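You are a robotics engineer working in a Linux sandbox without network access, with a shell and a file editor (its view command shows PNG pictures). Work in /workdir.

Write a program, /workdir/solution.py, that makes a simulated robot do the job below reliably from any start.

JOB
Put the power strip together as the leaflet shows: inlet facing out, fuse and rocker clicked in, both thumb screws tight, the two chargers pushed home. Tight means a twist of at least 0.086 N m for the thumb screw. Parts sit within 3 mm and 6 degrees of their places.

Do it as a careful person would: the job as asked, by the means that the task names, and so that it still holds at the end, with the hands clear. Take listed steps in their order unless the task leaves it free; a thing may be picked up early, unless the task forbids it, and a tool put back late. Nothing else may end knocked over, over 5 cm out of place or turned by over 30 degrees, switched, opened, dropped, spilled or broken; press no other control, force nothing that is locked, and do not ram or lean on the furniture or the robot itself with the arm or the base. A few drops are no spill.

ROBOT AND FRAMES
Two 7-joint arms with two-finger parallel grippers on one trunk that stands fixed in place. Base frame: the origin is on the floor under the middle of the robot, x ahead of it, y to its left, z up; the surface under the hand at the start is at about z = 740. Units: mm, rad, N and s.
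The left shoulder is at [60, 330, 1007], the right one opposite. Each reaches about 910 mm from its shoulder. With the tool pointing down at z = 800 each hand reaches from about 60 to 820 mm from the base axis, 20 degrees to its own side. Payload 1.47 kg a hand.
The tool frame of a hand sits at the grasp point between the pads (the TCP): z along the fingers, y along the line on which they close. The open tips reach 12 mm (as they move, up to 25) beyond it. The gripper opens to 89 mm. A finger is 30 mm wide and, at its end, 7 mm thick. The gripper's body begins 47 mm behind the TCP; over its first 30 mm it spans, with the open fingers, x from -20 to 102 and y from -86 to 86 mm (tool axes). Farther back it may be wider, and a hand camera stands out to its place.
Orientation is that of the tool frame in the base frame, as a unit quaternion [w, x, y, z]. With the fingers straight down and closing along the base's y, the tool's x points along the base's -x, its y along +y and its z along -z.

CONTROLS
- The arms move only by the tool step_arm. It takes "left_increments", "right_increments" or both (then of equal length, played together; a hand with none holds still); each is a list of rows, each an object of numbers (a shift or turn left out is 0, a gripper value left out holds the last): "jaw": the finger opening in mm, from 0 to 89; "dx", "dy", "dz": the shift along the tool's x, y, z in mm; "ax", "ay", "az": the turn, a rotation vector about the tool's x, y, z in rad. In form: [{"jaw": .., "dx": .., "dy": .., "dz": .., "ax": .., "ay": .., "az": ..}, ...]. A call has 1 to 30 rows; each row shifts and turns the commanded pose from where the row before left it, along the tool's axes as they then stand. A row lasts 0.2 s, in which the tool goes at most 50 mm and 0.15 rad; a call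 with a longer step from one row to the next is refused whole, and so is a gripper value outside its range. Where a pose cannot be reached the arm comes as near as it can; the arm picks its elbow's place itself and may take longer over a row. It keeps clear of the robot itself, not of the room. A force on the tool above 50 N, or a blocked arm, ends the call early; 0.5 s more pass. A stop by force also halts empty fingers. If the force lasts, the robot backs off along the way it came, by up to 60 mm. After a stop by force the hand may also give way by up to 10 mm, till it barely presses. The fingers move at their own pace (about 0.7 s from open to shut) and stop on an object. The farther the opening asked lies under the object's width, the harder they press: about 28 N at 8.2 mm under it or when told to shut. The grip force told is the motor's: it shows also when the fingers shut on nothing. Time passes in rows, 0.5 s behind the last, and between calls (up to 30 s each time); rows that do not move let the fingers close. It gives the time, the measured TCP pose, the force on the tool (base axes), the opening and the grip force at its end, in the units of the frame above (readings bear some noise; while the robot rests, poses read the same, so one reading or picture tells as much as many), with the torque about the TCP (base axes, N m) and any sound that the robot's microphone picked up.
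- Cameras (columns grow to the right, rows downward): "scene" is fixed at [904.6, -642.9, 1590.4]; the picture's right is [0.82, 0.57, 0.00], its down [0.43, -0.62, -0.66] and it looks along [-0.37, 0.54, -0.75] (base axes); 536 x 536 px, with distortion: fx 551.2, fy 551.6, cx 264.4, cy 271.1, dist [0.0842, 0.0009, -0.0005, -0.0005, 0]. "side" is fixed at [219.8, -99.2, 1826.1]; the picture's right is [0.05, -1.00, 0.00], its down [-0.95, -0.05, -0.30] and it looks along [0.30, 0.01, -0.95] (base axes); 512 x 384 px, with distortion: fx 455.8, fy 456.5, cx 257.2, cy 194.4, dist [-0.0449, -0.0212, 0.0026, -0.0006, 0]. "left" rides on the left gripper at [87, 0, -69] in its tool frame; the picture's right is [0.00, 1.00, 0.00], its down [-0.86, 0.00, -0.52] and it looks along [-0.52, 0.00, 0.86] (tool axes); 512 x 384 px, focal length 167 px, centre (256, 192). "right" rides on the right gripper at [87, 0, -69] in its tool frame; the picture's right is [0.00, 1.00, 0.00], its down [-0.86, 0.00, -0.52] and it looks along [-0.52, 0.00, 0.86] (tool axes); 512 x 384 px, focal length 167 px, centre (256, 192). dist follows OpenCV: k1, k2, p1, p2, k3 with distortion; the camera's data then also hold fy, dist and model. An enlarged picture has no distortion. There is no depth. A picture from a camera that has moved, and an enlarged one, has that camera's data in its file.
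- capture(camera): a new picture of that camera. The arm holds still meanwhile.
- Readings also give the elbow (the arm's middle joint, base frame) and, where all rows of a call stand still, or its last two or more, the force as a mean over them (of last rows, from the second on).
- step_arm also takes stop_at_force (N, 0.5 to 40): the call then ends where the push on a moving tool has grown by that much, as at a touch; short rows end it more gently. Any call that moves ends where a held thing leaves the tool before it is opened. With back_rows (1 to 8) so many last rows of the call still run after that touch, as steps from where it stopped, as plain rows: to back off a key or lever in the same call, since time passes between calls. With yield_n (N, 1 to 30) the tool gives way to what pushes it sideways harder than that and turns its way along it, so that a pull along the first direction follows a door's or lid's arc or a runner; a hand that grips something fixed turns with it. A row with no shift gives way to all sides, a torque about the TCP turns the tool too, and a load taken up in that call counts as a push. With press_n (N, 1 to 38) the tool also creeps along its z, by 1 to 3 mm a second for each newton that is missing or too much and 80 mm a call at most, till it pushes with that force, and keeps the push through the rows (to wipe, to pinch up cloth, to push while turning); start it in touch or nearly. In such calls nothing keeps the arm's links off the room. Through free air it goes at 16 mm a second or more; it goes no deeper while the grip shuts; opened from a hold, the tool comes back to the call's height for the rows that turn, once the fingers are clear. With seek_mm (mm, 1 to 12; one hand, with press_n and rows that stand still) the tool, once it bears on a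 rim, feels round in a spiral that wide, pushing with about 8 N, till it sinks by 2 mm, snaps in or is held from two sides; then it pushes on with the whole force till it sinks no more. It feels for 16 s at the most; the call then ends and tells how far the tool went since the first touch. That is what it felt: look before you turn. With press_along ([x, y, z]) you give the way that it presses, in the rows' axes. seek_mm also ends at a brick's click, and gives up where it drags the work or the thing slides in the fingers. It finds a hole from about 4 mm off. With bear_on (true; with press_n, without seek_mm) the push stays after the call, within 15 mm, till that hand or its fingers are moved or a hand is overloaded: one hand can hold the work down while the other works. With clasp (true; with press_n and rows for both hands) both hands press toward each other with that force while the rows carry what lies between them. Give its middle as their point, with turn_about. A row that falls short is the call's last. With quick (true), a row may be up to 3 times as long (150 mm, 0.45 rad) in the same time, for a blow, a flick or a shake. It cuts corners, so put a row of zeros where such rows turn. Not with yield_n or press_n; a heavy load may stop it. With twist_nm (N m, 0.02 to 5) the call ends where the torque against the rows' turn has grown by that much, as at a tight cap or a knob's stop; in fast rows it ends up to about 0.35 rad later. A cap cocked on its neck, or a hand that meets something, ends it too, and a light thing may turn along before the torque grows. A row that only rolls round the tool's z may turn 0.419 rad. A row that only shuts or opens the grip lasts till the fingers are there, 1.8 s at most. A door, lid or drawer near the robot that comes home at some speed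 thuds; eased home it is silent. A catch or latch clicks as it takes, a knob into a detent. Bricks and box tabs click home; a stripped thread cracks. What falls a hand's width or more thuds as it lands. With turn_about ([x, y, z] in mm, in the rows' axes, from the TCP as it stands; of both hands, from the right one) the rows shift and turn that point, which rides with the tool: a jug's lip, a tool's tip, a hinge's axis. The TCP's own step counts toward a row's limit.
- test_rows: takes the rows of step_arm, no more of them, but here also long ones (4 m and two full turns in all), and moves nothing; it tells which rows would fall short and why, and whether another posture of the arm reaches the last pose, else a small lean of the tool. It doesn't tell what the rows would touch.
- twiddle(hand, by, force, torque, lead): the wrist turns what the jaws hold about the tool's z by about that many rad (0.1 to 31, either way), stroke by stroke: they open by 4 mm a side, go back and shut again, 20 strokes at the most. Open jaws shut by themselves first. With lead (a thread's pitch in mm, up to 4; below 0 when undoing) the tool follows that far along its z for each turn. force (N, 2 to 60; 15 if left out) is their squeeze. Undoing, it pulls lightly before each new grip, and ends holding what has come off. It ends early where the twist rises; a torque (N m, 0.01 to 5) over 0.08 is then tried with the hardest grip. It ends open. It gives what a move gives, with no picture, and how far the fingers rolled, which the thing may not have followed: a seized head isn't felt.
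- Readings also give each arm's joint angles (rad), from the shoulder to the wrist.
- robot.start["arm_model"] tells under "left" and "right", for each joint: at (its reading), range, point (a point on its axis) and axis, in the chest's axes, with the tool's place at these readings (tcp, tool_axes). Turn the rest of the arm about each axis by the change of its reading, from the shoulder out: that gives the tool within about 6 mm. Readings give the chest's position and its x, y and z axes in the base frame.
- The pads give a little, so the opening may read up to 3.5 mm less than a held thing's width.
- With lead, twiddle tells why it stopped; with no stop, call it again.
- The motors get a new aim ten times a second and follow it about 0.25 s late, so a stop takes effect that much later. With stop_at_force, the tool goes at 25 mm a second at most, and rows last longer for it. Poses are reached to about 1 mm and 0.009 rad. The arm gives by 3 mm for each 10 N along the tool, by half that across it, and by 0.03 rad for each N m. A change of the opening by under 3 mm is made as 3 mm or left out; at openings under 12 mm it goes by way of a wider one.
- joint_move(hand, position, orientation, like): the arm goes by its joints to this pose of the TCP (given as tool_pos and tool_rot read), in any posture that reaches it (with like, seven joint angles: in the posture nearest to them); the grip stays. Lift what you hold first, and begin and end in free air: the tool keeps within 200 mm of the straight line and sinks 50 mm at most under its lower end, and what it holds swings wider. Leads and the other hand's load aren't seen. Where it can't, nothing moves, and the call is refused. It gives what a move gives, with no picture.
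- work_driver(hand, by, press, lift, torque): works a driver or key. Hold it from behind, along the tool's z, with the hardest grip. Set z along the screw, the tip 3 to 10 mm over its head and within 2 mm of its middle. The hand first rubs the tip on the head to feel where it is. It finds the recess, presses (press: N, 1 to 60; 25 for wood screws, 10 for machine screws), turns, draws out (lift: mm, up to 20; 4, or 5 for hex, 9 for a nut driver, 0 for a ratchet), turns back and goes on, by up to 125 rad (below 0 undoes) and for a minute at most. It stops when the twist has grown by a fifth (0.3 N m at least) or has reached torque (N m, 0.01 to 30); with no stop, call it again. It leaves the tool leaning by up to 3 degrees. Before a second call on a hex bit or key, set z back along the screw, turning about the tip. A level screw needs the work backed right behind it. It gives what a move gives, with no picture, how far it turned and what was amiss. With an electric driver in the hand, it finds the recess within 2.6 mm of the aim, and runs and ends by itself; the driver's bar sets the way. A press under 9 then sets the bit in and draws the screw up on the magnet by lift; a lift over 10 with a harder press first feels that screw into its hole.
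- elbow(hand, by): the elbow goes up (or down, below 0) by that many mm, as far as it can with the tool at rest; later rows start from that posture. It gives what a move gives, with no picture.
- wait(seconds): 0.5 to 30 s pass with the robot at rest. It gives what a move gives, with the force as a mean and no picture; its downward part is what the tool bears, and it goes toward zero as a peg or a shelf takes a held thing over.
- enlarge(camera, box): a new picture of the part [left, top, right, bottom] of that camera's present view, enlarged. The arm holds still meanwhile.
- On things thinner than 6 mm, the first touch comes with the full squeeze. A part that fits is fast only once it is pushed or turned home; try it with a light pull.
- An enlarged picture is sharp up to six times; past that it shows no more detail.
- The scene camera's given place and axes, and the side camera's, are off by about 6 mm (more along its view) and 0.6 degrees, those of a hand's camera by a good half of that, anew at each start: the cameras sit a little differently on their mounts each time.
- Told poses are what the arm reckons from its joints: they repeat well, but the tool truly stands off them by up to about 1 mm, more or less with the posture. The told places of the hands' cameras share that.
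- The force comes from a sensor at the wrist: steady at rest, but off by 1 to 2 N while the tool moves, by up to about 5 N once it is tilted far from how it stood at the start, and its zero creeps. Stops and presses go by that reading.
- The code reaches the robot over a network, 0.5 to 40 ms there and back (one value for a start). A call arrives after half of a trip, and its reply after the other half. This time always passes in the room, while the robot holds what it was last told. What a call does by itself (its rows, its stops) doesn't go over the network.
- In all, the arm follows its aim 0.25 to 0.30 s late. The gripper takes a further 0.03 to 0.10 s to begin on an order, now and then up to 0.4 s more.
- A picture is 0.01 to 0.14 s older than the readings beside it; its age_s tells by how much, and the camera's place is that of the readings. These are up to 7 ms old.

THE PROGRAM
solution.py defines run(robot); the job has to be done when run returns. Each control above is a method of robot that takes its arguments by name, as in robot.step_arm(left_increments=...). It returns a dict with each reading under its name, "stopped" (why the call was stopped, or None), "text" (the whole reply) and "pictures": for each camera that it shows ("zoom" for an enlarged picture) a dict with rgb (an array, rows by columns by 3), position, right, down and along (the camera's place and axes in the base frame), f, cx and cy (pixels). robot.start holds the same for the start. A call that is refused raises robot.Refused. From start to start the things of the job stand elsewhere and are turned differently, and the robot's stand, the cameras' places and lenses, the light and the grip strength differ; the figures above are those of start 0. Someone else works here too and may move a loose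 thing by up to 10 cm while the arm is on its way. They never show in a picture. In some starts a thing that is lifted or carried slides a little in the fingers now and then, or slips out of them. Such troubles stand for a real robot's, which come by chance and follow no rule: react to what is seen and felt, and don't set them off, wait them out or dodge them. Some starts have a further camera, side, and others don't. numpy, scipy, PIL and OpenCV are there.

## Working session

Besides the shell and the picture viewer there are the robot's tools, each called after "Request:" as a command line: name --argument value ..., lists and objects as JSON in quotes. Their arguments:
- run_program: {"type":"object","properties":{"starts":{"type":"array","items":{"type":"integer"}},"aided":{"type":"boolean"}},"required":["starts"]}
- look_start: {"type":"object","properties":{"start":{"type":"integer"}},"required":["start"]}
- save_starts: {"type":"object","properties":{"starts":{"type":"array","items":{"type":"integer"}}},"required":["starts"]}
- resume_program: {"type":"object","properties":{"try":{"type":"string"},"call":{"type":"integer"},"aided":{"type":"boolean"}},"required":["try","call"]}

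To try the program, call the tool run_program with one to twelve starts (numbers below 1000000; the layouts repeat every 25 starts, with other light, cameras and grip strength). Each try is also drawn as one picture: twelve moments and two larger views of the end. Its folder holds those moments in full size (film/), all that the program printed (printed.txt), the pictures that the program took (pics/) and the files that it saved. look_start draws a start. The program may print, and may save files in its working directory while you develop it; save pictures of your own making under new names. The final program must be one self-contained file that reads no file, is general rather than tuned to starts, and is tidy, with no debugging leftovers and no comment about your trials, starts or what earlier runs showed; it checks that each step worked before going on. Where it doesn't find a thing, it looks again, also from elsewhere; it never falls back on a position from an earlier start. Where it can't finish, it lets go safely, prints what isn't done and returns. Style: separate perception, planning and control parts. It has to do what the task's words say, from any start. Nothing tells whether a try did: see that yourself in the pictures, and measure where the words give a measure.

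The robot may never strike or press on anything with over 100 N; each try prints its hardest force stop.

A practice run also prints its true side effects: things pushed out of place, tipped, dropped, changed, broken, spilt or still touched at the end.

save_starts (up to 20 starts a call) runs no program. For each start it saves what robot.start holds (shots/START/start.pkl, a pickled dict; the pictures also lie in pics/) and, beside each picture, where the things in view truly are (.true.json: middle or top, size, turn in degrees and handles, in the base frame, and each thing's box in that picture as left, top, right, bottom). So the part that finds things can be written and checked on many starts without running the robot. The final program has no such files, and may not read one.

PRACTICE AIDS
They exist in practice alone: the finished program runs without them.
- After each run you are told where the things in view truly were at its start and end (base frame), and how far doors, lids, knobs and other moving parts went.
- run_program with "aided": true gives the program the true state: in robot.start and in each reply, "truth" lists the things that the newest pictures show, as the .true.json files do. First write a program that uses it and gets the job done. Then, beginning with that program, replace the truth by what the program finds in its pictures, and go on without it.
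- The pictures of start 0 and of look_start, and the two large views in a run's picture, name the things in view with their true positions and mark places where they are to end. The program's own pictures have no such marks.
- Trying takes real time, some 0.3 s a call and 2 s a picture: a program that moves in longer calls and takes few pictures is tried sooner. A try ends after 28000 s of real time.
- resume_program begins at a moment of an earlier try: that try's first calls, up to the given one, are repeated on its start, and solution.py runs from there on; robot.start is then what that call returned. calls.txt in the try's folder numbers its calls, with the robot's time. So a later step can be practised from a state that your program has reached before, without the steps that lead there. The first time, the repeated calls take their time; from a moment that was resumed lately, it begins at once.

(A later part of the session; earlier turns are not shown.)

```bash
cd /workdir && cat src/40_scene.py && cut -c1-200 runs/050_start2157/log.txt
```

```text
FIXTURES = (BASE, RACK, CRADLE, LEAFLET)
COUNTS = {BASE: 1, RACK: 1, COVER: 1, CUP: 4, GREEN_CHARGER: 1, YELLOW_CHARGER: 1, SWITCH: 1, RAIL: 2, BAR: 1, INLET: 1,
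          ROCKER: 1, CRADLE: 1, SCREW: 2, FUSE: 1}
DULL = ("white", "grey", "black")
POSSIBLE, LIKELY, GOOD, CERTAIN = 0.18, 0.36, 0.52, 0.68
LYING_FLAT = covariance_of((5, 5, 0.4), (0.1, 0.1, 6))
LEANING = covariance_of((4, 4, 0.4), 3)
LYING_ANYHOW = covariance_of(4, 5)


@dataclass(eq=False)
class Thing:
    kind: Kind
    pose: np.ndarray
    score: float = 1.0
    seat: Seat = None
    attempts: int = 0           # how often it was pressed or turned without coming home
    disturbed: bool = False     # whether it may have come to lie anyhow, which one picture can't measure
    studied: bool = False       # whether it has been measured from several sides

    @property
    def seated(self):
        return self.seat is not None

    @property
    def position(self):
        return self.pose[:3, 3]

    @property
    def points(self):
        return carry(self.pose, self.kind.shape.points)

    @property
    def loose(self):
        return not self.seated and self.kind not in FIXTURES

    @property
    def sure(self):
        return self.seated or self.score > (GOOD if self.studied else CERTAIN)

    def encloses(self, points):
        return within(carry(inverse(self.pose), points), self.kind.shape.low - 1, self.kind.shape.high + 1).all(-1)

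    def distance_to(self, point):
        return self.kind.shape.gap_to(carry(inverse(self.pose), point)[None], 999)


@dataclass
class Held:
    """A thing between the fingers, and its pose in the tool's axes."""
    thing: Thing
    pose: np.ndarray


def resting(kind, rotation, place, level):
    """The pose in which a thing so turned lies on a level."""
    return frame(rotation, (*place[:2], level - (kind.shape.points @ rotation[2]).min()))


def nearest_rest(kind, rotation):
    ups = np.array([rotation @ twin[:3, :3] @ up for up in kind.rests for twin in kind.twins])
    return turn(aligning(ups[ups[:, 2].argmax()], Z)) @ rotation


def attitudes(kind, pose):
    """Poses that a thing seen roughly so may truly have: turned anyhow, though a long thing keeps its heading."""
    if kind.long:
        yaws = heading(pose[:3, 0]) + np.array([0, np.pi])[::kind.symmetry]
        rotations = [turn(yaw * Z) @ turn(pitch * DEG * Y) @ turn(roll * DEG * X)
                     for yaw in yaws for pitch in range(-21, 22, 3) for roll in range(0, 360, 18)]
    else:
        lying = [turn(yaw * DEG * Z) @ turn(aligning(up, Z)) for up in (*kind.rests, Z) for yaw in range(0, 360, 15)]
        rotations = [*lying, *Rotation.random(150 + 1500 // len(kind.twins), 0).as_matrix()]
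    middle = kind.shape.points.mean(0)
    return [frame(rotation, carry(pose, middle) - rotation @ middle) for rotation in rotations]


def footprints(kind, up, points):
    """The rotations and places in which a thing, with this side up, covers most of the points on the table."""
    cell, laid = max(2.0, kind.shape.radius / 40), turn(aligning(up, Z))
    coloured = np.vstack([corners_of(s) for s in kind.shape.solids if s.colour == kind.colour]) @ laid.T
    middle, size = (coloured.max(0) + coloured.min(0)) / 2, np.ptp(coloured, axis=0)
    half_turn = kind.reversible or (kind.symmetry > 1 and abs(up[2]) == 1)
    found = []
    for yaw in spread(0, np.pi if half_turn else 2 * np.pi, min(5 / kind.shape.radius, 0.26)):
        local = points[:, :2] @ turn(yaw * Z)[:2, :2] / cell
        origin = local.min(0) - 2
        cells = np.int32(np.rint(local - origin))
        counts = np.zeros(cells.max(0) + 3, np.float32)
        np.add.at(counts, tuple(cells.T), 1)
        counts = cv2.boxFilter(counts, -1, np.int32(size[1::-1] / cell / 2 + 0.5) * 2 + 1, normalize=False,
                               borderType=cv2.BORDER_CONSTANT)
        best = np.argwhere(counts > 0.97 * counts.max())
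        best = best[length(best - best.mean(0)).argmin()]
        found.append((counts.max(), turn(yaw * Z) @ laid, turn(yaw * Z) @ (np.r_[(best + origin) * cell, 0] - middle)))
    most = max(count for count, _, _ in found)
    return [(rotation, place) for count, rotation, place in sorted(found, key=lambda f: -f[0]) if count > 0.72 * most]


def longest_border(points, most):
    """The straight piece facing the robot, so long at most, that has the most points: its axes, and those in them."""
    best = np.eye(3), points[:0]
    for axes in (turn(yaw * DEG * Z) for yaw in range(-40, 41)):
        local = points @ axes
        for ahead in np.unique(np.rint(local[:, 0] / 4) * 4):
            line = local[np.abs(local[:, 0] - ahead) < 5]
            if len(line) > len(best[1]):
                pieces = within(line[:, 1] - line[:, 1:2], -1, most)
                best = max(best, (axes, line[pieces[pieces.sum(1).argmax()]]), key=lambda piece: len(piece[1]))
    return best


class Scene:
    """What is known of the table and the things on it."""

    def __init__(self):
        self.things = []
        self.table_low, self.table_high = np.full(2, np.inf), np.full(2, -np.inf)
        self.bare_table = self.white_borders = np.empty((0, 3))
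        self.last_places = {}       # where a thing of each kind was last lost from sight
        self.lately_lost = []       # kinds that haven't been looked for there yet
        self.setbacks = []          # poses of the tool at which something went wrong

    def of_kind(self, kind):
        return [thing for thing in self.things if thing.kind is kind]

    def spare(self, kind):
        return [thing for thing in self.of_kind(kind) if thing.loose]

    def on_strip(self, thing):
        return any((np.abs(carry(inverse(base.pose), thing.points)) < COVER.shape.high - 2)[:, :2].all(1).any()
                   for base in self.of_kind(BASE))

    def strays(self):
        return [thing for thing in self.things if thing.loose and self.on_strip(thing)]

    def credit(self, thing):
        """How far a thing is believed in: less for a dull one on the strip, as its ribs and shadows can look so."""
        suspect = thing.kind.colour in DULL and not thing.studied and self.on_strip(thing)
        return thing.seated + thing.score * (0.7 if suspect else 1)

    def missing(self):
        return [kind for kind, count in COUNTS.items() if len(self.of_kind(kind)) < count]

    def ground(self, points):
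        """The height of the table, or of what is fixed on it, under each point. Rims don't count."""
        heights = np.full(len(points), float(TABLE))
        for thing in self.things:
            if not thing.loose and thing.kind is not LEAFLET:
                shape, local = thing.kind.shape, carry(inverse(thing.pose), points)
                over = (np.abs(local[:, None, :2] - shape.middles[:, :2]) < shape.halves[:, :2] - 3).all(2)
                tops = thing.position[2] + shape.middles[:, 2] + shape.halves[:, 2]
                heights = np.maximum(heights, (over * tops).max(1))
        return heights

    def close_up(self, camera, points, margin, without=()):
        """A picture of the points, told what else may stand before them."""
        picture = camera.picture_of(points, margin)
        middle = np.mean(points, 0)
        picture.obstacles += [(thing.kind.shape, thing.pose, -1.0) for thing in self.things
                              if thing not in without and thing.kind is not LEAFLET and thing.distance_to(middle) < 99]
        return picture

    def learn_table(self, picture):
        """Widens the table's known bounds by the largest patch of its colour."""
        mask = cv2.morphologyEx(np.uint8(picture.mask("table")), cv2.MORPH_OPEN, np.ones((7, 7)))
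        contours = cv2.findContours(mask, cv2.RETR_EXTERNAL, cv2.CHAIN_APPROX_NONE)[0]
        if contours:
            border = picture.on_level(max(contours, key=cv2.contourArea)[:, 0], TABLE)[:, :2]
            low, high = np.percentile(border, (2, 98), axis=0)
            self.table_low, self.table_high = np.minimum(self.table_low, low), np.maximum(self.table_high, high)

    def unexplained(self, picture, kind):
        """The pixels of a kind's colour that neither the hand nor a known thing accounts for."""
        hand, hand_pose, _ = picture.obstacles[0]
        fingers = [solid for solid in hand.solids if solid.high[1] > -40]
        mask = picture.mask(kind.colour) & ~picture.silhouette(fingers, hand_pose, 1)
        for thing in self.things:
            doubtful = thing.kind is kind and not thing.sure
            covered = thing.kind is BASE and kind is COVER and COVER in self.last_places
            if not (doubtful or covered):
                solids = [s for s in thing.kind.shape.solids
                          if s.colour == kind.colour or thing.kind is LEAFLET or (thing.loose and kind.colour in DULL)]
                mask &= ~picture.silhouette(solids, thing.pose, 2)
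        return cv2.morphologyEx(np.uint8(mask), cv2.MORPH_OPEN, np.ones((3, 3)))

    def likeliest_blob(self, picture, kind, tried):
        """The pixels of the patch on the table that comes nearest to such a thing in size."""
        mask = self.unexplained(picture, kind) * ~tried
        labels = cv2.connectedComponents(cv2.dilate(mask, np.ones((5, 5))))[1]
        pixels, labels, blobs = np.c_[columns, rows], labels[rows, columns], []
        usual = min((kind.shape.faces[2] == kind.colour).sum() * kind.shape.spacing ** 2,
                    np.prod(np.sort(kind.shape.high - kind.shape.low)[1:]))
        for label in np.flatnonzero(np.bincount(labels) > 20):
            blob = pixels[labels == label]
            middle = picture.on_level(blob.mean(0), TABLE + 10)
            size = len(blob) / picture.scale_at(middle) ** 2 / usual
            if within(size, 0.15, 7) and within(middle[:2], self.table_low - 15, self.table_high + 15).all():
                blobs.append((abs(np.log(size)), blob))
        return min(blobs, key=lambda item: item[0], default=(0, None))[1]

    def refit(self, picture, kind, pose):
        """Fits a thing near a pose, on whatever lies under it: flat, unless the picture shows that it isn't."""
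        def grounded(place, rotation):
            slope, result = (picture.eye - place) / (picture.eye[2] - place[2]), frame(rotation, place)
            for stage in range(1 if kind in FIXTURES else 3):
                points = carry(result, kind.shape.points)
                result = shifted(result, ((self.ground(points) if stage else TABLE) - points[:, 2]).max() * slope)
            return result

        shape, starts = kind.shape, (pose, grounded(pose[:3, 3], pose[:3, :3]))
        slid = [shifted(start, way * along * pose[:3, 0])
                for start in starts for way in (1, -1) for along in np.arange(18, shape.high[0] / 2, 18)]
        free = plainest(0.06, *(best_fit(picture, shape, poses, 9, LYING_ANYHOW) for poses in (starts, slid) if poses))
        place, rotation = free.pose[:3, 3], free.pose[:3, :3]
        flat, leaning = (fit(picture, shape, start, Estimate(start, covariance)) for start, covariance in (
            (grounded(place, nearest_rest(kind, rotation)), LYING_FLAT), (grounded(place, rotation), LEANING)))
        alone = all(other.gap_to(carry(inverse(at) @ flat.pose, shape.points), 4) > 3
                    for other, at, _ in picture.obstacles)
        return flat if kind in FIXTURES else plainest(0.02 + 1 / shape.radius + 0.1 * alone, flat, leaning, free)

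    def identify(self, camera, picture, kind, blob):
        """Looks closely at a patch and fits the thing to it, in each way that it may lie."""
        best, close = None, None
        level = TABLE if kind in FIXTURES else self.ground(picture.on_level([blob.mean(0)], TABLE + 10))[0]
        doubtful = [thing for thing in self.of_kind(kind) if not thing.sure]
        for up in kind.rests:
            heights = kind.shape.faces[0] @ up
            points = picture.on_level(blob[some_of(len(blob), 1500)], level + np.median(heights) - heights.min())
            poses = [resting(kind, rotation, place, level) for rotation, place in footprints(kind, up, points)]
            close = close or self.close_up(camera, carry(poses[0], kind.shape.corners), 14, doubtful)
            estimate = best_fit(close, kind.shape, poses, 8 + kind.shape.radius / 12, LYING_ANYHOW, keep=4)
            best = estimate if best is None or estimate.score > best.score + 0.04 else best
            if best.score > CERTAIN + 0.1:
                break
        return self.refit(close, kind, best.pose) if best.score > 0.6 * LIKELY else best

    def add(self, kind, estimate):
        """Keeps the likeliest of a kind, and of things in one place, though a fallen cover may lie over others."""
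        new = Thing(kind, estimate.pose, estimate.score * estimate.seen ** 0.3)
        rivals = [thing for thing in self.things if not thing.seated and thing.loose == new.loose
                  and (thing.encloses(new.position) or new.encloses(thing.position))
                  and not (COVER in self.last_places and (thing.kind is COVER) != (kind is COVER))]
        same = next((rival for rival in rivals if rival.kind is kind), new)
        if len(set(self.of_kind(kind)) - set(rivals)) == COUNTS[kind]:
            rivals.append(min(self.of_kind(kind), key=self.credit))
        if all(self.credit(rival) < self.credit(new) for rival in rivals):
            same.pose, same.score = new.pose, new.score
            same.disturbed, same.studied = same.disturbed or same.studied or kind in self.last_places, False
            self.things = [thing for thing in self.things if thing not in rivals] + [same]

    def follow(self, camera, thing):
        """Measures a thing anew. Tells whether it is "seen", "hidden" or "gone"."""
        if not camera.faces(thing.position):
            return "hidden"
        picture = self.close_up(camera, carry(thing.pose, thing.kind.shape.corners), 12, [thing])
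        if picture.outline(thing.kind.shape, thing.pose, 200)[3] < 0.5:
            return "hidden"
        estimate = (best_fit(picture, thing.kind.shape, [thing.pose], 6, LYING_FLAT) if thing.studied
                    else self.refit(picture, thing.kind, thing.pose))
        if not estimate.plausible or max(estimate.score, 0.7 * estimate.edges) < 0.55 * thing.score:
            return "gone"
        thing.pose, thing.score = estimate.pose, estimate.score
        return "seen"

    def study(self, pictures, thing):
        """Measures a thing that may lie anyhow by pictures from several sides. Drops it if they don't bear it out."""
        def sunk(estimate):
            points = carry(estimate.pose, shape.points)
            return max((self.ground(points) - points[:, 2]).max() - 2.5, 0)

        kind, shape = thing.kind, thing.kind.shape
        starts = [thing.pose, *search_views(pictures, shape, attitudes(kind, thing.pose), 30)]
        best = max((fit_views(pictures, shape, start) for start in starts), key=lambda e: e.score - 0.04 * sunk(e))
< truncated lines 276-286 >
...ing.kind)

    def scan(self, camera):
        """Looks over the camera's view for what is missing or in doubt, and measures anew what lies loose there."""
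        picture, known = camera.panorama(), [thing for thing in self.things if thing.loose]
        self.learn_table(picture)
        self.find_leaflet(picture)
        for kind, count in COUNTS.items():
            for thing in self.of_kind(kind):
                if (thing in known and length(thing.position[:2] - picture.eye[:2]) < 220
                        and self.follow(camera, thing) == "gone"):
                    self.forget(thing)
            tried = np.zeros(picture.rgb.shape[:2], bool)
            enough = POSSIBLE if kind in self.last_places and kind.colour not in DULL else LIKELY
            for _ in range(count + 3):
                sure = sum(thing.sure for thing in self.of_kind(kind))
                blob = self.likeliest_blob(picture, kind, tried) if sure < count else None
                if blob is None:
                    break
                estimate = self.identify(camera, picture, kind, blob)
                covered = picture.silhouette(kind.shape.solids, estimate.pose, 2.5)
                tried |= covered
                if estimate.score < 0.6 * LIKELY or covered[blob[:, 1], blob[:, 0]].mean() < 0.15:
                    tried[blob[:, 1], blob[:, 0]] = True
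                if estimate.score > enough and estimate.seen > 0.45:
                    self.add(kind, estimate)

    def find_leaflet(self, picture):
        """Its foot is the longest straight border of a large white patch with table before it and none seen behind it.

        While only a part of that has been seen, it is taken to go on at either end."""
        def gathered(known, mask):
            rows, columns = np.nonzero(mask[::2, ::2])
            seen = np.rint(picture.on_level(2 * np.c_[columns, rows], TABLE) / 4) * 4
            return np.unique(np.vstack([known, seen]), axis=0)

        self.things = [thing for thing in self.things if thing.kind is not LEAFLET]
        white = cv2.morphologyEx(self.unexplained(picture, LEAFLET), cv2.MORPH_CLOSE, np.ones((9, 9)))
        white, table = cv2.morphologyEx(white, cv2.MORPH_OPEN, np.ones((25, 25))), np.uint8(picture.mask("table"))
        self.bare_table = gathered(self.bare_table, cv2.erode(table, np.ones((15, 15))))
        self.white_borders = points = gathered(self.white_borders, cv2.dilate(white, np.ones((9, 9))) * table)
        points = points[within(points[:, :2], self.table_low + (250, 60), self.table_high - (0, 60)).all(1)]
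        points = points[KDTree(self.bare_table).query(points[:, None] + np.outer(range(30, 120, 8), X))[0].min(1) > 4]
        for thing in self.of_kind(COVER):
            if thing.sure:
                points = points[(np.abs(carry(inverse(thing.pose), points)) > COVER.shape.high + 12)[:, :2].any(1)]
        half_width = LEAFLET.shape.high[1]
        axes, foot = longest_border(points, 2 * half_width + 10)
        if len(foot) > 40:
            for middle in {round(foot[:, 1].min() + half_width, -1), round(foot[:, 1].max() - half_width, -1)}:
                place = axes @ (foot[:, 0].mean(), middle, TABLE)
                self.things.append(Thing(LEAFLET, frame(axes @ turn(LEAFLET_LEAN * Y), place)))
  #4 t1.8 step l n3 j60.0  [ 290.   658.4 1058.4] F [0. 0. 0.] w 60.0 0.1 
  #7 t3.4 step l n2 j36.0  [ 290.   658.4 1058.4] F [0.1 0.1 0. ] w 36.1 0.1 
  #10 t4.9 step l n2 j16.0  [ 290.   658.4 1058.4] F [ 0.1  0.  -0.1] w 16.0 0.1 
  #12 t7.1 step l n4 j89.0  [ 290.1  658.4 1058.4] F [ 0.   0.  -0.1] w 88.9 0.0 
  #16 t9.1 step r n3 j60.0  [ 443.6 -129.4 1043.6] F [-0.1  0.  -0.1] w 60.0 0.0 
  #19 t10.6 step r n2 j36.0  [ 443.6 -129.4 1043.6] F [0.  0.1 0. ] w 36.1 0.1 
  #22 t12.4 step r n2 j16.0  [ 443.6 -129.4 1043.6] F [-0.1  0.1  0. ] w 16.0 0.1 
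  #24 t14.6 step r n4 j89.0  [ 443.6 -129.4 1043.6] F [ 0.  -0.1 -0.2] w 88.9 0.0 
  #25 t18.0 join r n0 j  [ 290.  -469.8 1019.8] F [0.  0.2 0.2] w 88.9 0.1 dq 0.02
  #26 t21.1 step l n12 j  [ 289.7  657.9 1208.3] F [ 0.   0.1 -0.2] w 88.9 0.1 
  #27 t23.5 step l n9 j  [ 289.7  658.1 1313.4] F [0.1 0.  0.5] w 88.9 0.0 
  #28 t24.4 step l n1 j  [ 289.7  657.9 1318.4] F [ 0.   0.3 -0.3] w 88.9 0.1 
  NOWAY left [ 727.65  382.47 1026.94] [ 0.17 -0.   -0.98] posture [-0.11  0.57  0.04  1.13 -0.01  1.26 -0.08] look_over
== state way28 call 28 cpu 3
  #29 t25.4 step l n1 j  [ 289.6  658.3 1322.3] F [ 0.  -0.1  0. ] w 88.9 0.1 
  #30 t26.3 step l n1 j  [ 288.8  657.5 1322.4] F [ 0.1 -0.4 -0.3] w 88.9 0.1  left hand out of reach, approached as far as the arm can: row 1 (row 1: the arm is stretched; short by 6.0 mm and 0.0 rad
  #31 t27.1 step l n1 j  [ 288.8  657.8 1322.5] F [-0.1 -0.3 -0.4] w 88.9 0.1  left hand out of reach, approached as far as the arm can: row 1 (row 1: the arm is stretched; short by 5.0 mm and 0.0 rad
  #32 t28.0 step l n1 j  [ 287.7  657.2 1323.4] F [-0.2 -0.1 -0.3] w 88.9 0.1  left hand out of reach, approached as far as the arm can: row 1 (row 1: the arm is stretched; short by 4.0 mm and 0.0 rad
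  #33 t28.8 step l n1 j  [ 288.2  655.9 1324. ] F [-0.2 -0.1 -0.2] w 88.9 0.0  left hand out of reach, approached as far as the arm can: row 1 (row 1: the arm is stretched; short by 5.0 mm and 0.0 rad
  #34 t29.7 step l n1 j  [ 288.1  656.  1324. ] F [-0.2 -0.1 -0.1] w 88.9 0.0  left hand out of reach, approached as far as the arm can: row 1 (row 1: the arm is stretched; short by 5.0 mm and 0.0 rad
  #35 t30.5 step l n1 j  [ 287.1  655.9 1324.1] F [-0.2 -0.1 -0.1] w 88.9 0.0  left hand out of reach, approached as far as the arm can: row 1 (row 1: the arm is stretched; short by 5.0 mm and 0.0 rad
  #36 t31.4 step l n1 j  [ 287.   655.5 1324.7] F [-0.1 -0.2 -0.3] w 88.9 0.0  left hand out of reach, approached as far as the arm can: row 1 (row 1: the arm is stretched; short by 5.0 mm and 0.0 rad
  #37 t32.2 step l n1 j  [ 286.1  655.3 1324.7] F [ 0.1 -0.2 -0.1] w 88.9 0.1  left hand out of reach, approached as far as the arm can: row 1 (row 1: the arm is stretched; short by 5.0 mm and 0.0 rad
  #38 t33.0 step l n1 j  [ 286.4  654.9 1325.8] F [-0.1 -0.4 -0.3] w 88.9 0.0  left hand out of reach, approached as far as the arm can: row 1 (row 1: the arm is stretched; short by 5.0 mm and 0.0 rad
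  #39 t33.9 step l n1 j  [ 285.7  654.9 1325.8] F [-0.1 -0.1 -0.2] w 88.9 0.2  left hand out of reach, approached as far as the arm can: row 1 (row 1: the arm is stretched; short by 5.0 mm and 0.0 rad
  #40 t34.7 step l n1 j  [ 285.4  654.7 1326. ] F [ 0.1 -0.1 -0.1] w 88.9 0.2  left hand out of reach, approached as far as the arm can: row 1 (row 1: the arm is stretched; short by 5.0 mm and 0.0 rad
  #41 t35.6 step l n1 j  [ 285.5  654.8 1326. ] F [-0.1 -0.2 -0.3] w 88.9 0.1  left hand out of reach, approached as far as the arm can: row 1 (row 1: the arm is stretched; short by 5.0 mm and 0.0 rad
  #42 t36.6 step l n1 j  [ 284.9  653.3 1326.5] F [-0.2  0.1 -0.3] w 88.9 0.1  left hand out of reach, approached as far as the arm can: row 1 (row 1: the arm is stretched; short by 5.0 mm and 0.0 rad
  #43 t37.4 step l n1 j  [ 284.8  653.4 1326.6] F [-0.3  0.3 -0.4] w 88.9 0.0  left hand out of reach, approached as far as the arm can: row 1 (row 1: the arm is stretched; short by 4.0 mm and 0.0 rad
  #44 t38.2 step l n1 j  [ 284.1  653.4 1327.6] F [-0.2 -0.1 -0.3] w 88.9 0.1  left hand out of reach, approached as far as the arm can: row 1 (row 1: the arm is stretched; short by 4.0 mm and 0.0 rad
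  #45 t39.1 step l n1 j  [ 283.9  653.2 1327.5] F [-0.1  0.  -0.3] w 88.9 0.0  left hand out of reach, approached as far as the arm can: row 1 (row 1: the arm is stretched; short by 5.0 mm and 0.0 rad
  #46 t39.9 step l n1 j  [ 282.9  652.5 1328.7] F [-0.1  0.   0. ] w 88.9 0.0  left hand out of reach, approached as far as the arm can: row 1 (row 1: the arm is stretched; short by 5.0 mm and 0.0 rad
  #47 t41.0 step l n1 j  [ 283.1  651.8 1328.5] F [-0.6 -0.1  0.1] w 88.9 0.1  left hand out of reach, approached as far as the arm can: row 1 (row 1: the arm is stretched; short by 5.0 mm and 0.0 rad
  #48 t41.8 step l n1 j  [ 282.6  651.7 1328.7] F [-0.1  0.  -0.3] w 88.9 0.0  left hand out of reach, approached as far as the arm can: row 1 (row 1: the arm is stretched; short by 4.0 mm and 0.0 rad
  #49 t42.9 step l n1 j  [ 282.5  651.  1329.2] F [-0.2  0.2  0.2] w 88.9 0.1  left hand out of reach, approached as far as the arm can: row 1 (row 1: the arm is stretched; short by 5.0 mm and 0.0 rad
  #50 t43.7 step l n1 j  [ 282.5  651.  1329.3] F [0.  0.2 0. ] w 88.9 0.1  left hand out of reach, approached as far as the arm can: row 1 (row 1: the arm is stretched; short by 4.0 mm and 0.0 rad)
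  #51 t44.6 step l n1 j  [ 281.5  649.8 1330.3] F [-0.3  0.  -0.2] w 88.9 0.0  left hand out of reach, approached as far as the arm can: row 1 (row 1: the arm is stretched; short by 4.0 mm and 0.0 rad
  #52 t45.4 step l n1 j  [ 281.6  649.8 1330.4] F [-0.1  0.  -0.2] w 88.9 0.1  left hand out of reach, approached as far as the arm can: row 1 (row 1: the arm is stretched; short by 5.0 mm and 0.0 rad
  #53 t46.5 step l n1 j  [ 280.9  649.5 1330.5] F [ 0.1  0.1 -0.3] w 88.9 0.0  left hand out of reach, approached as far as the arm can: row 1 (row 1: the arm is stretched; short by 5.0 mm and 0.0 rad
  #54 t47.3 step l n1 j  [ 280.9  649.4 1330.5] F [ 0.2  0.2 -0.2] w 88.9 0.2  left hand out of reach, approached as far as the arm can: row 1 (row 1: the arm is stretched; short by 5.0 mm and 0.0 rad
  #55 t48.1 step l n1 j  [ 280.1  649.1 1331.4] F [ 0.   0.3 -0.2] w 88.9 0.0  left hand out of reach, approached as far as the arm can: row 1 (row 1: the arm is stretched; short by 4.0 mm and 0.0 rad
  #56 t49.0 step l n1 j  [ 279.1  649.1 1331.4] F [-0.2  0.   0. ] w 88.9 0.0  left hand out of reach, approached as far as the arm can: row 1 (row 1: the arm is stretched; short by 5.0 mm and 0.0 rad
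  #57 t49.8 step l n1 j  [ 279.7  648.6 1331.1] F [ 0.1 -0.1 -0.6] w 88.9 0.0  left hand out of reach, approached as far as the arm can: row 1 (row 1: the arm is stretched; short by 4.0 mm and 0.0 rad
  #58 t50.7 step l n1 j  [ 279.4  648.3 1332.9] F [-0.1  0.1  0. ] w 88.9 0.0  left hand out of reach, approached as far as the arm can: row 1 (row 1: the arm is stretched; short by 4.0 mm and 0.0 rad
  #59 t51.5 step l n1 j  [ 278.2  647.5 1332.7] F [-0.1  0.  -0.1] w 88.9 0.1  left hand out of reach, approached as far as the arm can: row 1 (row 1: the arm is stretched; short by 5.0 mm and 0.0 rad
  #60 t52.4 step l n1 j  [ 278.4  647.6 1333.4] F [-0.1  0.   0.2] w 88.9 0.0  left hand out of reach, approached as far as the arm can: row 1 (row 1: the arm is stretched; short by 4.0 mm and 0.0 rad
  #61 t53.2 step l n1 j  [ 277.2  646.8 1334.6] F [-0.2  0.   0. ] w 88.9 0.1  left hand out of reach, approached as far as the arm can: row 1 (row 1: the arm is stretched; short by 4.0 mm and 0.0 rad
  #62 t54.3 step l n1 j  [ 277.2  646.8 1334.6] F [-0.3 -0.1  0.1] w 88.9 0.0  left hand out of reach, approached as far as the arm can: row 1 (row 1: the arm is stretched; short by 5.0 mm and 0.0 rad
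  #63 t55.3 step l n1 j  [ 276.4  646.5 1335.1] F [ 0.4  0.5 -0.5] w 88.9 0.0  left hand out of reach, approached as far as the arm can: row 1 (row 1: the arm is stretched; short by 4.0 mm and 0.0 rad
  #64 t56.2 step l n1 j  [ 276.2  646.5 1335.2] F [ 0.2  0.2 -0.2] w 88.9 0.0  left hand out of reach, approached as far as the arm can: row 1 (row 1: the arm is stretched; short by 5.0 mm and 0.0 rad
  #65 t57.2 step l n1 j  [ 275.7  645.7 1335.9] F [-0.2 -0.3 -0.1] w 88.9 0.1  left hand out of reach, approached as far as the arm can: row 1 (row 1: the arm is stretched; short by 5.0 mm and 0.0 rad
  #66 t58.1 step l n1 j  [ 275.7  645.7 1336.3] F [-0.4 -0.2 -0.4] w 88.9 0.2  left hand out of reach, approached as far as the arm can: row 1 (row 1: the arm is stretched; short by 4.0 mm and 0.0 rad
  #67 t59.1 step l n1 j  [ 275.6  645.6 1336.3] F [-0.4 -0.2 -0.2] w 88.9 0.0  left hand out of reach, approached as far as the arm can: row 1 (row 1: the arm is stretched; short by 5.0 mm and 0.0 rad
  #68 t60.0 step l n1 j  [ 275.6  645.6 1336.3] F [-0.4 -0.1 -0.4] w 88.9 0.0  left hand out of reach, approached as far as the arm can: row 1 (row 1: the arm is stretched; short by 5.0 mm and 0.0 rad
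  #69 t60.8 step l n1 j  [ 274.6  645.1 1337.3] F [-0.4  0.1 -0.3] w 88.9 0.1  left hand out of reach, approached as far as the arm can: row 1 (row 1: the arm is stretched; short by 5.0 mm and 0.0 rad
  #70 t61.6 step l n1 j  [ 274.7  645.1 1337.2] F [-0.4 -0.2 -0.4] w 88.9 0.0  left hand out of reach, approached as far as the arm can: row 1 (row 1: the arm is stretched; short by 5.0 mm and 0.0 rad
  #71 t62.5 step l n1 j  [ 274.6  644.2 1337.1] F [ 0.  -0.1 -0.3] w 88.9 0.1  left hand out of reach, approached as far as the arm can: row 1 (row 1: the arm is stretched; short by 5.0 mm and 0.0 rad
  #72 t63.4 step l n1 j  [ 274.2  644.3 1337.2] F [ 0.   0.3 -0.2] w 88.9 0.1  left hand out of reach, approached as far as the arm can: row 1 (row 1: the arm is stretched; short by 5.0 mm and 0.0 rad
  #73 t64.2 step l n1 j  [ 273.3  643.2 1338.2] F [ 0.1 -0.1 -0.3] w 88.9 0.0  left hand out of reach, approached as far as the arm can: row 1 (row 1: the arm is stretched; short by 5.0 mm and 0.0 rad
  #74 t65.0 step l n1 j  [ 273.5  643.7 1337.9] F [ 0.2 -0.1 -0.5] w 88.9 0.0  left hand out of reach, approached as far as the arm can: row 1 (row 1: the arm is stretched; short by 5.0 mm and 0.0 rad
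  #75 t65.9 step l n1 j  [ 273.6  643.7 1337.9] F [ 0.2  0.  -0.4] w 88.9 0.0  left hand out of reach, approached as far as the arm can: row 1 (row 1: the arm is stretched; short by 5.0 mm and 0.0 rad
  #76 t66.9 step l n1 j  [ 272.3  643.3 1338.8] F [-0.2  0.1 -0.4] w 88.9 0.0  left hand out of reach, approached as far as the arm can: row 1 (row 1: the arm is stretched; short by 5.0 mm and 0.0 rad
  #77 t67.9 step l n1 j  [ 271.8  643.1 1338.8] F [-0.2  0.2 -0.5] w 88.9 0.1  left hand out of reach, approached as far as the arm can: row 1 (row 1: the arm is stretched; short by 5.0 mm and 0.0 rad
  #78 t68.7 step l n1 j  [ 271.8  643.1 1338.8] F [-0.3  0.2 -0.3] w 88.9 0.1  left hand out of reach, approached as far as the arm can: row 1 (row 1: the arm is stretched; short by 5.0 mm and 0.0 rad
>> Giving up: the base wasn't found
  #79 t69.7 step l n1 j  [ 271.2  642.6 1339.5] F [ 0.  -0.2 -0.2] w 88.9 0.0  left hand out of reach, approached as far as the arm can: row 1 (row 1: the arm is stretched; short by 5.0 mm and 0.0 rad
  #80 t70.6 step l n1 j  [ 270.9  642.4 1340.1] F [-0.2  0.2 -0.2] w 88.9 0.0  left hand out of reach, approached as far as the arm can: row 1 (row 1: the arm is stretched; short by 4.0 mm and 0.0 rad
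>> Not done: earth bar, rail, rail, fuse, switch block, inlet, socket cup, socket cup, socket cup, socket cup, cover, rocker, thumb screw, thumb screw, green charger, yellow charger
== state end call 80 cpu 7
```

View /workdir/runs/050_start2157/film.png

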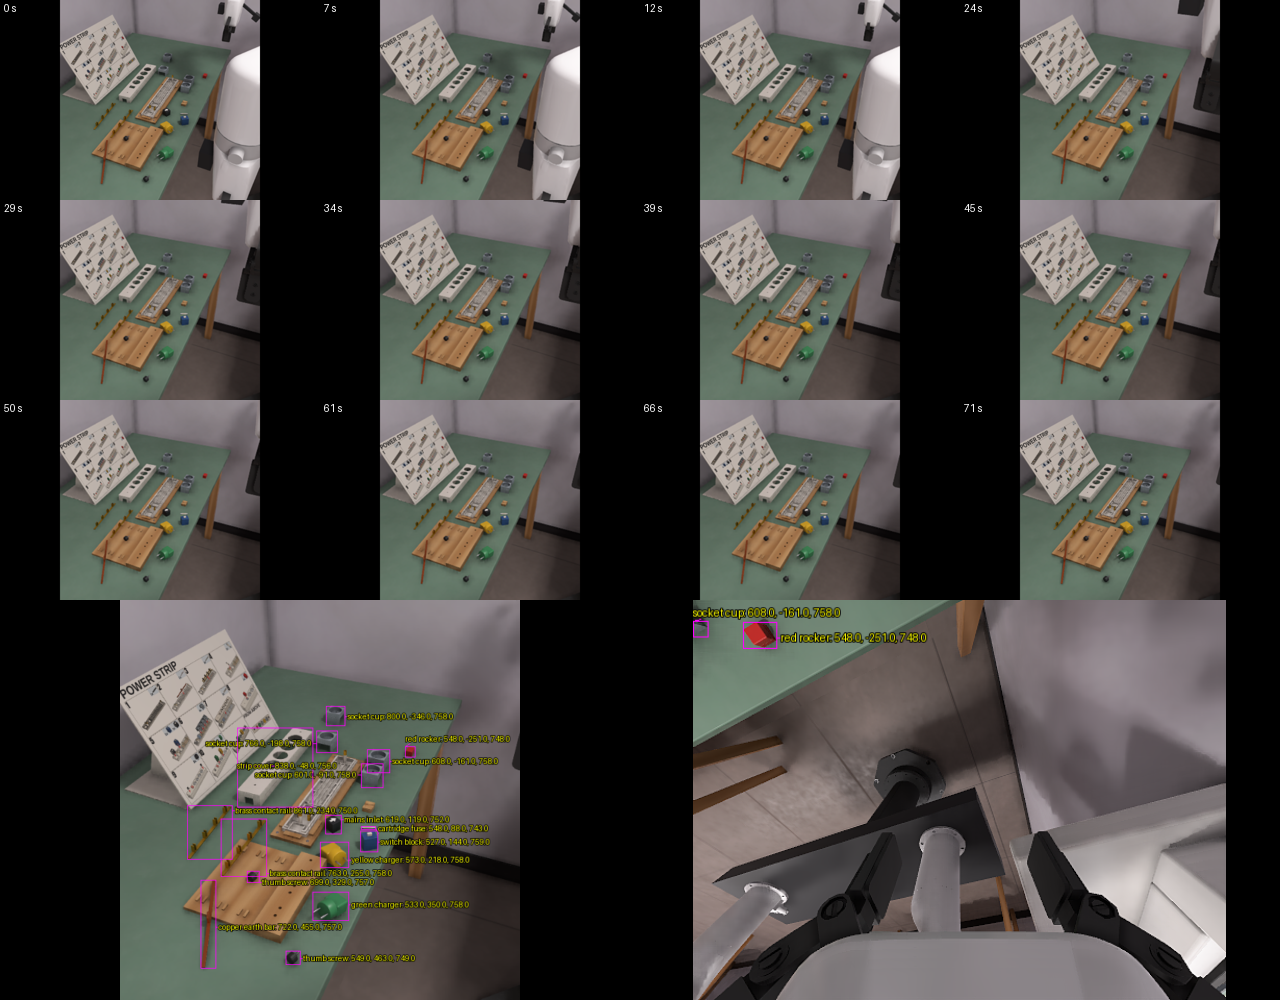

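```bash
cd /workdir && cat src/50_reach.py src/70_arm.py
```

```text
# ======================================================================================================================
# Planning
# ======================================================================================================================

SHOULDERS = {"left": np.array([60.0, 330, 1007]), "right": np.array([60.0, -330, 1007])}
JOINT_SIGNS = {"left": np.array([-1, 1, -1, 1, -1, 1, -1]), "right": np.ones(7)}
JOINTS_LOW = np.array([-3.05, -2.02, -3.05, -0.05, -3.05, -1.66, -3.05])
JOINTS_HIGH = np.array([3.05, 2.06, 3.05, 3.16, 3.05, 3.1, 3.05])
UPPER_ARM, FOREARM, WRIST_TO_TCP = np.array([[52.5, 0, 293], [-77.5, 0, 342.5], [-76, 0, 246.8]])
STRAIGHT_ELBOW = 0.3998
FINGERS_DOWN = turn(np.pi * X)
PARKED = {hand: frame(turn(side * 20 * DEG * Z) @ FINGERS_DOWN, (290, side * 470, 1020))
          for hand, side in zip(HANDS, (1, -1))}
UNDERSIDE = np.vstack([-Z, *(turn(a * Z) @ unit(X - dip * Z) for dip in (0, 1) for a in spread(0, 2 * np.pi, 0.8))])


def turns(axis, angles):
    """The rotation matrices for many angles about one axis."""
    skew, angles = np.cross(np.eye(3), axis), angles[:, None, None]
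    return np.eye(3) + np.sin(angles) * skew + (1 - np.cos(angles)) * (skew @ skew)


def arm_at(hand, joints):
    """For each row of joint angles: the tool's pose, and points on the underside of the arm."""
    q = (joints * JOINT_SIGNS[hand]).T
    upper = turns(Z, q[0]) @ turns(Y, q[1]) @ turns(Z, q[2])
    fore = upper @ turns(Y, q[3])
    last = fore @ turns(Z, q[4]) @ turns(Y, q[5])
    elbow = SHOULDERS[hand] + upper @ UPPER_ARM
    wrist = elbow + fore @ FOREARM
    tools = np.tile(np.eye(4), (len(joints), 1, 1))
    tools[:, :3, :3], tools[:, :3, 3] = last @ turns(Z, q[6] + np.pi), wrist + last @ WRIST_TO_TCP
    balls = ((elbow, 90), (wrist - 170 * fore[..., 2], 65), (wrist, 80), (tools[:, :3, 3] - 240 * last[..., 2], 50))
    return tools, np.hstack([centre[:, None] + radius * UNDERSIDE for centre, radius in balls])


def postures(hand, tool):
    """Joint angles that give the tool this pose, one set for each roll of the wrist, and how awkward each is."""
    roll, branch = np.tile(np.linspace(-2.85, 2.85, 229), 2), np.repeat([1, -1], 229)
    last = tool[:3, :3] @ turns(Z, -roll - np.pi)
    reach = tool[:3, 3] - last @ WRIST_TO_TCP - SHOULDERS[hand]
    upper_length, fore_length, out = length(UPPER_ARM), length(FOREARM), unit(reach)
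    stretch = (dot(reach, reach) - upper_length ** 2 - fore_length ** 2) / (2 * upper_length * fore_length)
    bend = np.arccos(np.clip(stretch, -1, 1)) + STRAIGHT_ELBOW
    slant = np.arctan2(*(UPPER_ARM + turns(Y, bend) @ FOREARM).T[::2])
    across = last[..., 1] - dot(last[..., 1], out)[:, None] * out
    cosine = -dot(last[..., 1], out) / np.tan(bend - slant) / length(across)
    sine = branch * np.sqrt(np.maximum(1 - cosine ** 2, 0))
    inward = unit(cosine[:, None] * across + sine[:, None] * np.cross(out, across))
    upper = np.stack([inward, np.cross(out, inward), out], -1) @ turns(Y, -slant)
    wrist = (upper @ turns(Y, bend)).swapaxes(1, 2) @ last
    side = np.where(upper[:, 2, 0] < 0, 1, -1)
    joints = JOINT_SIGNS[hand] * np.c_[
        np.arctan2(side * upper[:, 1, 2], side * upper[:, 0, 2]), side * np.arccos(np.clip(upper[:, 2, 2], -1, 1)),
        np.arctan2(side * upper[:, 2, 1], -side * upper[:, 2, 0]), bend, np.arctan2(-wrist[:, 0, 1], wrist[:, 1, 1]),
        np.arctan2(-wrist[:, 2, 0], wrist[:, 2, 2]), roll]
    level = unit(np.cross(Z, out))
    swivel = np.arctan2(dot(inward, level), -dot(inward, np.cross(out, level)))
    awkward = (0.5 * swivel ** 2 + 0.08 * joints[:, 4] ** 2 + 0.02 * roll ** 2 + 4 * np.maximum(stretch - 0.85, 0)
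               + 1.5 * np.maximum(0.4 - np.abs(joints[:, 5]), 0) ** 2 + (joints[:, 5] < 0.15))
    possible = (within(stretch, -0.75, 0.985) & (np.abs(cosine) < 1) & (np.abs(swivel) < 1.3)
                & within(joints, JOINTS_LOW + 0.15, JOINTS_HIGH - 0.15).all(1))
    return joints[possible], awkward[possible]


def clear_of_other_arm(hand, points):
    """Whether the points (second last axis) keep away from the parked arm, as seen from above."""
    other = HANDS[1 - HANDS.index(hand)]
    along_arm = np.linspace(SHOULDERS[other], PARKED[other][:3, 3], 3)
    return length((points[..., None, :] - along_arm)[..., :2]).min((-1, -2)) > 205


def canted(tool):
    """Whether the hand lies on its side, with one finger under what it holds."""
    return abs(tool[2, 1]) > MOST_CANT


def drawn_back(tool):
    return shifted(tool, -42 * tool[:3, 2] * (X + Y))


def poised(tool, height):
    """Where the tool has to come down from, for its pads to pass along the faces that they are to hold."""
    along_pads = Z - tool[2, 1] * tool[:3, 1]
    return shifted(tool, height * (Z + along_pads * (X + Y) / max(along_pads[2], 0.5)))


class Room:
    """What the arm, the hand and a held part have to keep clear of."""
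    CELL, CELLS, CORNER = 5, (300, 480), np.array([-200, -1200])

    def __init__(self, scene, without=()):
        self.scene, self._near = scene, {}
        self.points = np.vstack([np.empty((0, 3)), *(thing.points for thing in scene.things if thing not in without)])
        self.places = self.CORNER + self.CELL * np.stack(np.indices(self.CELLS), -1)
        tops = np.full(self.CELLS, TABLE, np.float32)
        np.maximum.at(tops, self.cells(self.points), self.points[:, 2])
        bare = (tops == TABLE) & within(self.places, scene.table_low, scene.table_high).all(2)
        self.elbow_room = self.CELL * cv2.distanceTransform(np.uint8(bare), cv2.DIST_L2, 5)
        tops[~within(self.places[..., 1], min(scene.table_low[1], -600), max(scene.table_high[1], 600))] = 2000
        self.heights = cv2.dilate(tops, cv2.getStructuringElement(cv2.MORPH_ELLIPSE, (7, 7)))

    def cells(self, points):
        index = np.clip(np.int32(np.rint((points[..., :2] - self.CORNER) / self.CELL)), 0, np.array(self.CELLS) - 1)
        return index[..., 0], index[..., 1]

    def headroom(self, points):
        """The least height of the points (second last axis) over what is under or close beside them."""
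        return (points[..., 2] - self.heights[self.cells(points)]).min(-1)

    def gap(self, tool, shut, opened, most=6):
        """The distance, if under most, between the hand and the nearest thing. The fingertips are tried first."""
        hand, to_hand = hand_shape(round(shut), round(opened)), inverse(tool @ FINGER_AXES)
        tips = tuple(carry(tool, 20 * Z).round(-1))
        if tips not in self._near:
            self._near[tips] = self.points[length(self.points - tips) < 35][::3]
        return hand.gap_to(carry(to_hand, self._near[tips]), 1) and hand.gap_to(carry(to_hand, self.points), most)

    def misgivings(self, tools):
        """A cost for poses of the tool like those at which something has gone wrong."""
        return sum(2.5 * np.exp(-(((tools - failed) * (2.2, 2.2, 2.2, 0.03)) ** 2).sum((-1, -2)))
                   for failed in self.scene.setbacks)

    def posture(self, hand, tool, like=None):
        """The best joint angles for a pose, or the nearest to given ones, and their cost; none and inf if none do."""
        joints, costs = postures(hand, tool)
        costs = costs if like is None else 0.2 * costs + length(joints - like) ** 2
        for index in np.split(costs.argsort(), [1]) if len(joints) else ():
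            undersides = arm_at(hand, joints[index])[1]
            clear = index[(self.headroom(undersides) > 15) & clear_of_other_arm(hand, undersides)]
            if len(clear):
                return joints[clear[0]], costs[clear[0]]
        return None, np.inf

    def working_posture(self, hand, tool, height=70):
        """The same for a pose that the tool has to come down to, from a height over it, and get away from again."""
        joints, cost = self.posture(hand, tool)
        free = cost < np.inf and len(postures(hand, shifted(tool, height * Z))[0])
        if free and abs(tool[2, 1]) > 0.15:
            free = len(postures(hand, poised(tool, height))[0])
        if free and canted(tool):
            free = self.gap(drawn_back(tool), 0, 60) and self.posture(hand, drawn_back(tool))[1] < np.inf
        return (joints, cost) if free else (None, np.inf)

    def rise_needed(self, tool, load):
        """How far the tool has to go up before it and its load (points in its axes) can be moved about."""
        return max(25 - self.headroom(carry(tool, load)), 0)

    def passable(self, hand, start, end, load):
        tools, undersides = arm_at(hand, np.linspace(start, end, 3 + int(30 * np.abs(end - start).max())))
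        heights = self.headroom(np.array([carry(tool, load) for tool in tools]))
        return self.headroom(undersides)[1:].min() > 5 and heights.min() > min(12, heights[0] - 3, heights[-1] - 3)

    def way(self, hand, start, end, load):
        """Postures to pass through, up to the end: as low a way as is free, drawn in toward the robot if need be."""
        ends = list(zip(arm_at(hand, np.array([start, end]))[0], (start, end)))
        for inward, up in ((0, 0), (0, 40), (60, 30), (0, 90), (140, 70), (60, 160), (240, 130), (160, 260)):
            first, second = (self.posture(hand, shifted(tool, up * Z + np.clip(pull, -inward, inward)), joints)[0]
                             for tool, joints in ends
                             for pull in [np.clip(tool[:3, 3], (330, -300, 0), (330, 300, np.inf)) - tool[:3, 3]])
            for vias in ([first], [second], [first, second]) if up else ([],):
                stations = [start, *vias, end]
                if all(via is not None for via in vias) and all(
                        self.passable(hand, a, b, load) for a, b in itertools.pairwise(stations)):
                    return stations[1:]
        return None


def viewpoint(room, hand, point, distance, yaw, slant):
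    """A pose of the tool that has its camera look down on a point at a slant, or as nearly so as the arm reaches."""
    rotation = turn(yaw * Z) @ FINGERS_DOWN @ turn((10 * DEG - slant / 2) * Y)
    eye = point + distance * turn(yaw * Z) @ turn(slant * Y) @ Z
    upright = frame(rotation, eye - rotation @ CAMERA_IN_TOOL[:3, 3])
    for lean in np.arange(0, 50, 7) * DEG:
        tool = swung(upright, lean * unit(np.cross(Z, SHOULDERS[hand] - point)), point)
        if not room.rise_needed(tool, hand_outline(0, WIDEST)) and room.posture(hand, tool)[1] < 1:
            return tool
    return None


# ======================================================================================================================
# Control
# ======================================================================================================================

BRISK, WARY, GENTLE = 30, 5, 1.2    # mm a row
RIM = 1.8, 9                        # a part that bears so much too high is on the rim of its seat


class Trouble(Exception):
    """A step didn't go as it should."""


class Refusal(Trouble):
    """The robot won't make a move."""


def poses_between(start, goal, stride):
    step = offset(goal, start)
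    count = int(max(length(step[:3]) / stride, length(step[3:]) / 0.1)) + 1
    return [nudged(start, step * (k + 1) / count) for k in range(count)]


class Arm:
    """An arm's readings and its plain moves."""

    def __init__(self, robot, hand):
        self.robot, self.hand = robot, hand
        self.camera = Camera(robot, self)
        self._read(robot.start)
        self.aim = self.pose
        self.gripped_width = 0.0
        self.heard_click = False

    def _read(self, reply):
        rotation = Rotation.from_quat(np.roll(reply[f"{self.hand}_tool_rot"], -1)).as_matrix()
        self.pose = frame(rotation, reply[f"{self.hand}_tool_pos"])
        self.joints = np.array(reply[f"{self.hand}_joint angles"])
        self.force = np.array(reply[f"{self.hand}_contact_force"])
        self.opening = max(reply[f"{self.hand}_grip_width"], 0)

    def _call(self, control, **arguments):
        try:
            reply = control(**arguments)
        except self.robot.Refused as refusal:
            raise Refusal(f"a move was refused: {refusal}") from None
        self._read(reply)
        self.heard_click |= bool(re.search(r"heard:.*(snap|click)", reply["text"]))
        if reply["stopped"] or "out of reach" in reply["text"]:
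            self.aim = self.pose
        if self.opening < max(self.gripped_width - 5, 0.5 * self.gripped_width):
            self.gripped_width = 0.0
            raise Trouble("the part slipped from the fingers")
        return reply

    def follow(self, poses, jaw=None, **options):
        """Moves through the poses, a row for each. Tells whether it was stopped, which only options allow for."""
        for first in range(0, len(poses), 30):
            rows = []
            for pose in poses[first:first + 30]:
                step, self.aim = offset(inverse(self.aim) @ pose, np.eye(4)), pose
                rows.append(dict(zip(("dx", "dy", "dz", "ax", "ay", "az"), step.tolist())))
            if jaw is not None:
                rows[0]["jaw"] = float(min(jaw, WIDEST))
            reply = self._call(self.robot.step_arm, **{f"{self.hand}_increments": rows}, **options)
            if reply["stopped"] and options:
                return True
            if reply["stopped"] or ("out of reach" in reply["text"] and length((pose - self.pose)[:3, 3]) > 2):
                raise Trouble(f"a move fell short: {reply['stopped'] or 'out of reach'}")
        return False

    def move(self, goal, stride=BRISK):
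        self.follow(poses_between(self.aim, goal, stride))

    def feel(self, goal, stride=GENTLE, force=3.5):
        """Moves toward a pose till it touches something. Tells whether it did."""
        return self.follow(poses_between(self.aim, goal, stride), stop_at_force=force)

    def move_warily(self, goal):
        if self.feel(goal, WARY, 5):
            raise Trouble("the hand met something on its way down")

    def press(self, force):
        """Pushes down. A loaded arm strains outward, so it aims inward, and gives way to any sideways force left."""
        way = unit(0.25 * unit((SHOULDERS[self.hand] - self.aim[:3, 3]) * (X + Y)) - Z)
        relieved = shifted(self.aim, np.clip(0.2 * self.force, -2, 2) * (X + Y))
        self.follow([relieved] * 3, press_n=force, press_along=(way @ self.aim[:3, :3]).tolist())
        self.aim = self.pose

    def seek(self):
        """Feels round for the hole whose rim the held part bears on."""
        self.follow([self.aim] * 2, press_n=8, seek_mm=3, press_along=(-self.aim[2, :3]).tolist())
        self.aim = self.pose

    def set_jaw(self, opening):
        self.gripped_width = 0.0
        if abs(opening - self.opening) > 1:
            self.follow([self.aim] * int(2 + abs(opening - self.opening) / 25), jaw=opening)

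    def swing(self, start, end):
        """Goes from posture to posture, in pieces so short that the robot takes them and the tool hardly swerves."""
        tools = arm_at(self.hand, np.linspace(start, end, 9))[0]
        places, orientation = tools[:, :3, 3], np.roll(Rotation.from_matrix(tools[-1, :3, :3]).as_quat(), 1)
        if (length(places - np.linspace(places[0], places[-1], 9)).max() < 120
                and places[:, 2].min() > places[[0, -1], 2].min() - 30):
            with suppress(Refusal):
                reply = self._call(self.robot.joint_move, hand=self.hand, position=places[-1].tolist(),
                                   orientation=orientation.tolist(), like=end.tolist())
                if reply["stopped"]:
                    raise Trouble(f"the arm was stopped on its way: {reply['stopped']}")
                self.aim = tools[-1]
                return
        if np.abs(end - start).max() < 0.2:
            self.move(tools[-1])
        else:
            self.swing(start, (start + end) / 2)
            self.swing((start + end) / 2, end)

    def twiddle(self, angle, lead, torque):
        """Turns what is between the fingers. Tells whether the twist rose to the torque."""
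        reply = self._call(self.robot.twiddle, hand=self.hand, by=angle, force=15, torque=torque, lead=lead)
        self.aim = self.pose
        return "torque asked" in (reply["stopped"] or "")
```

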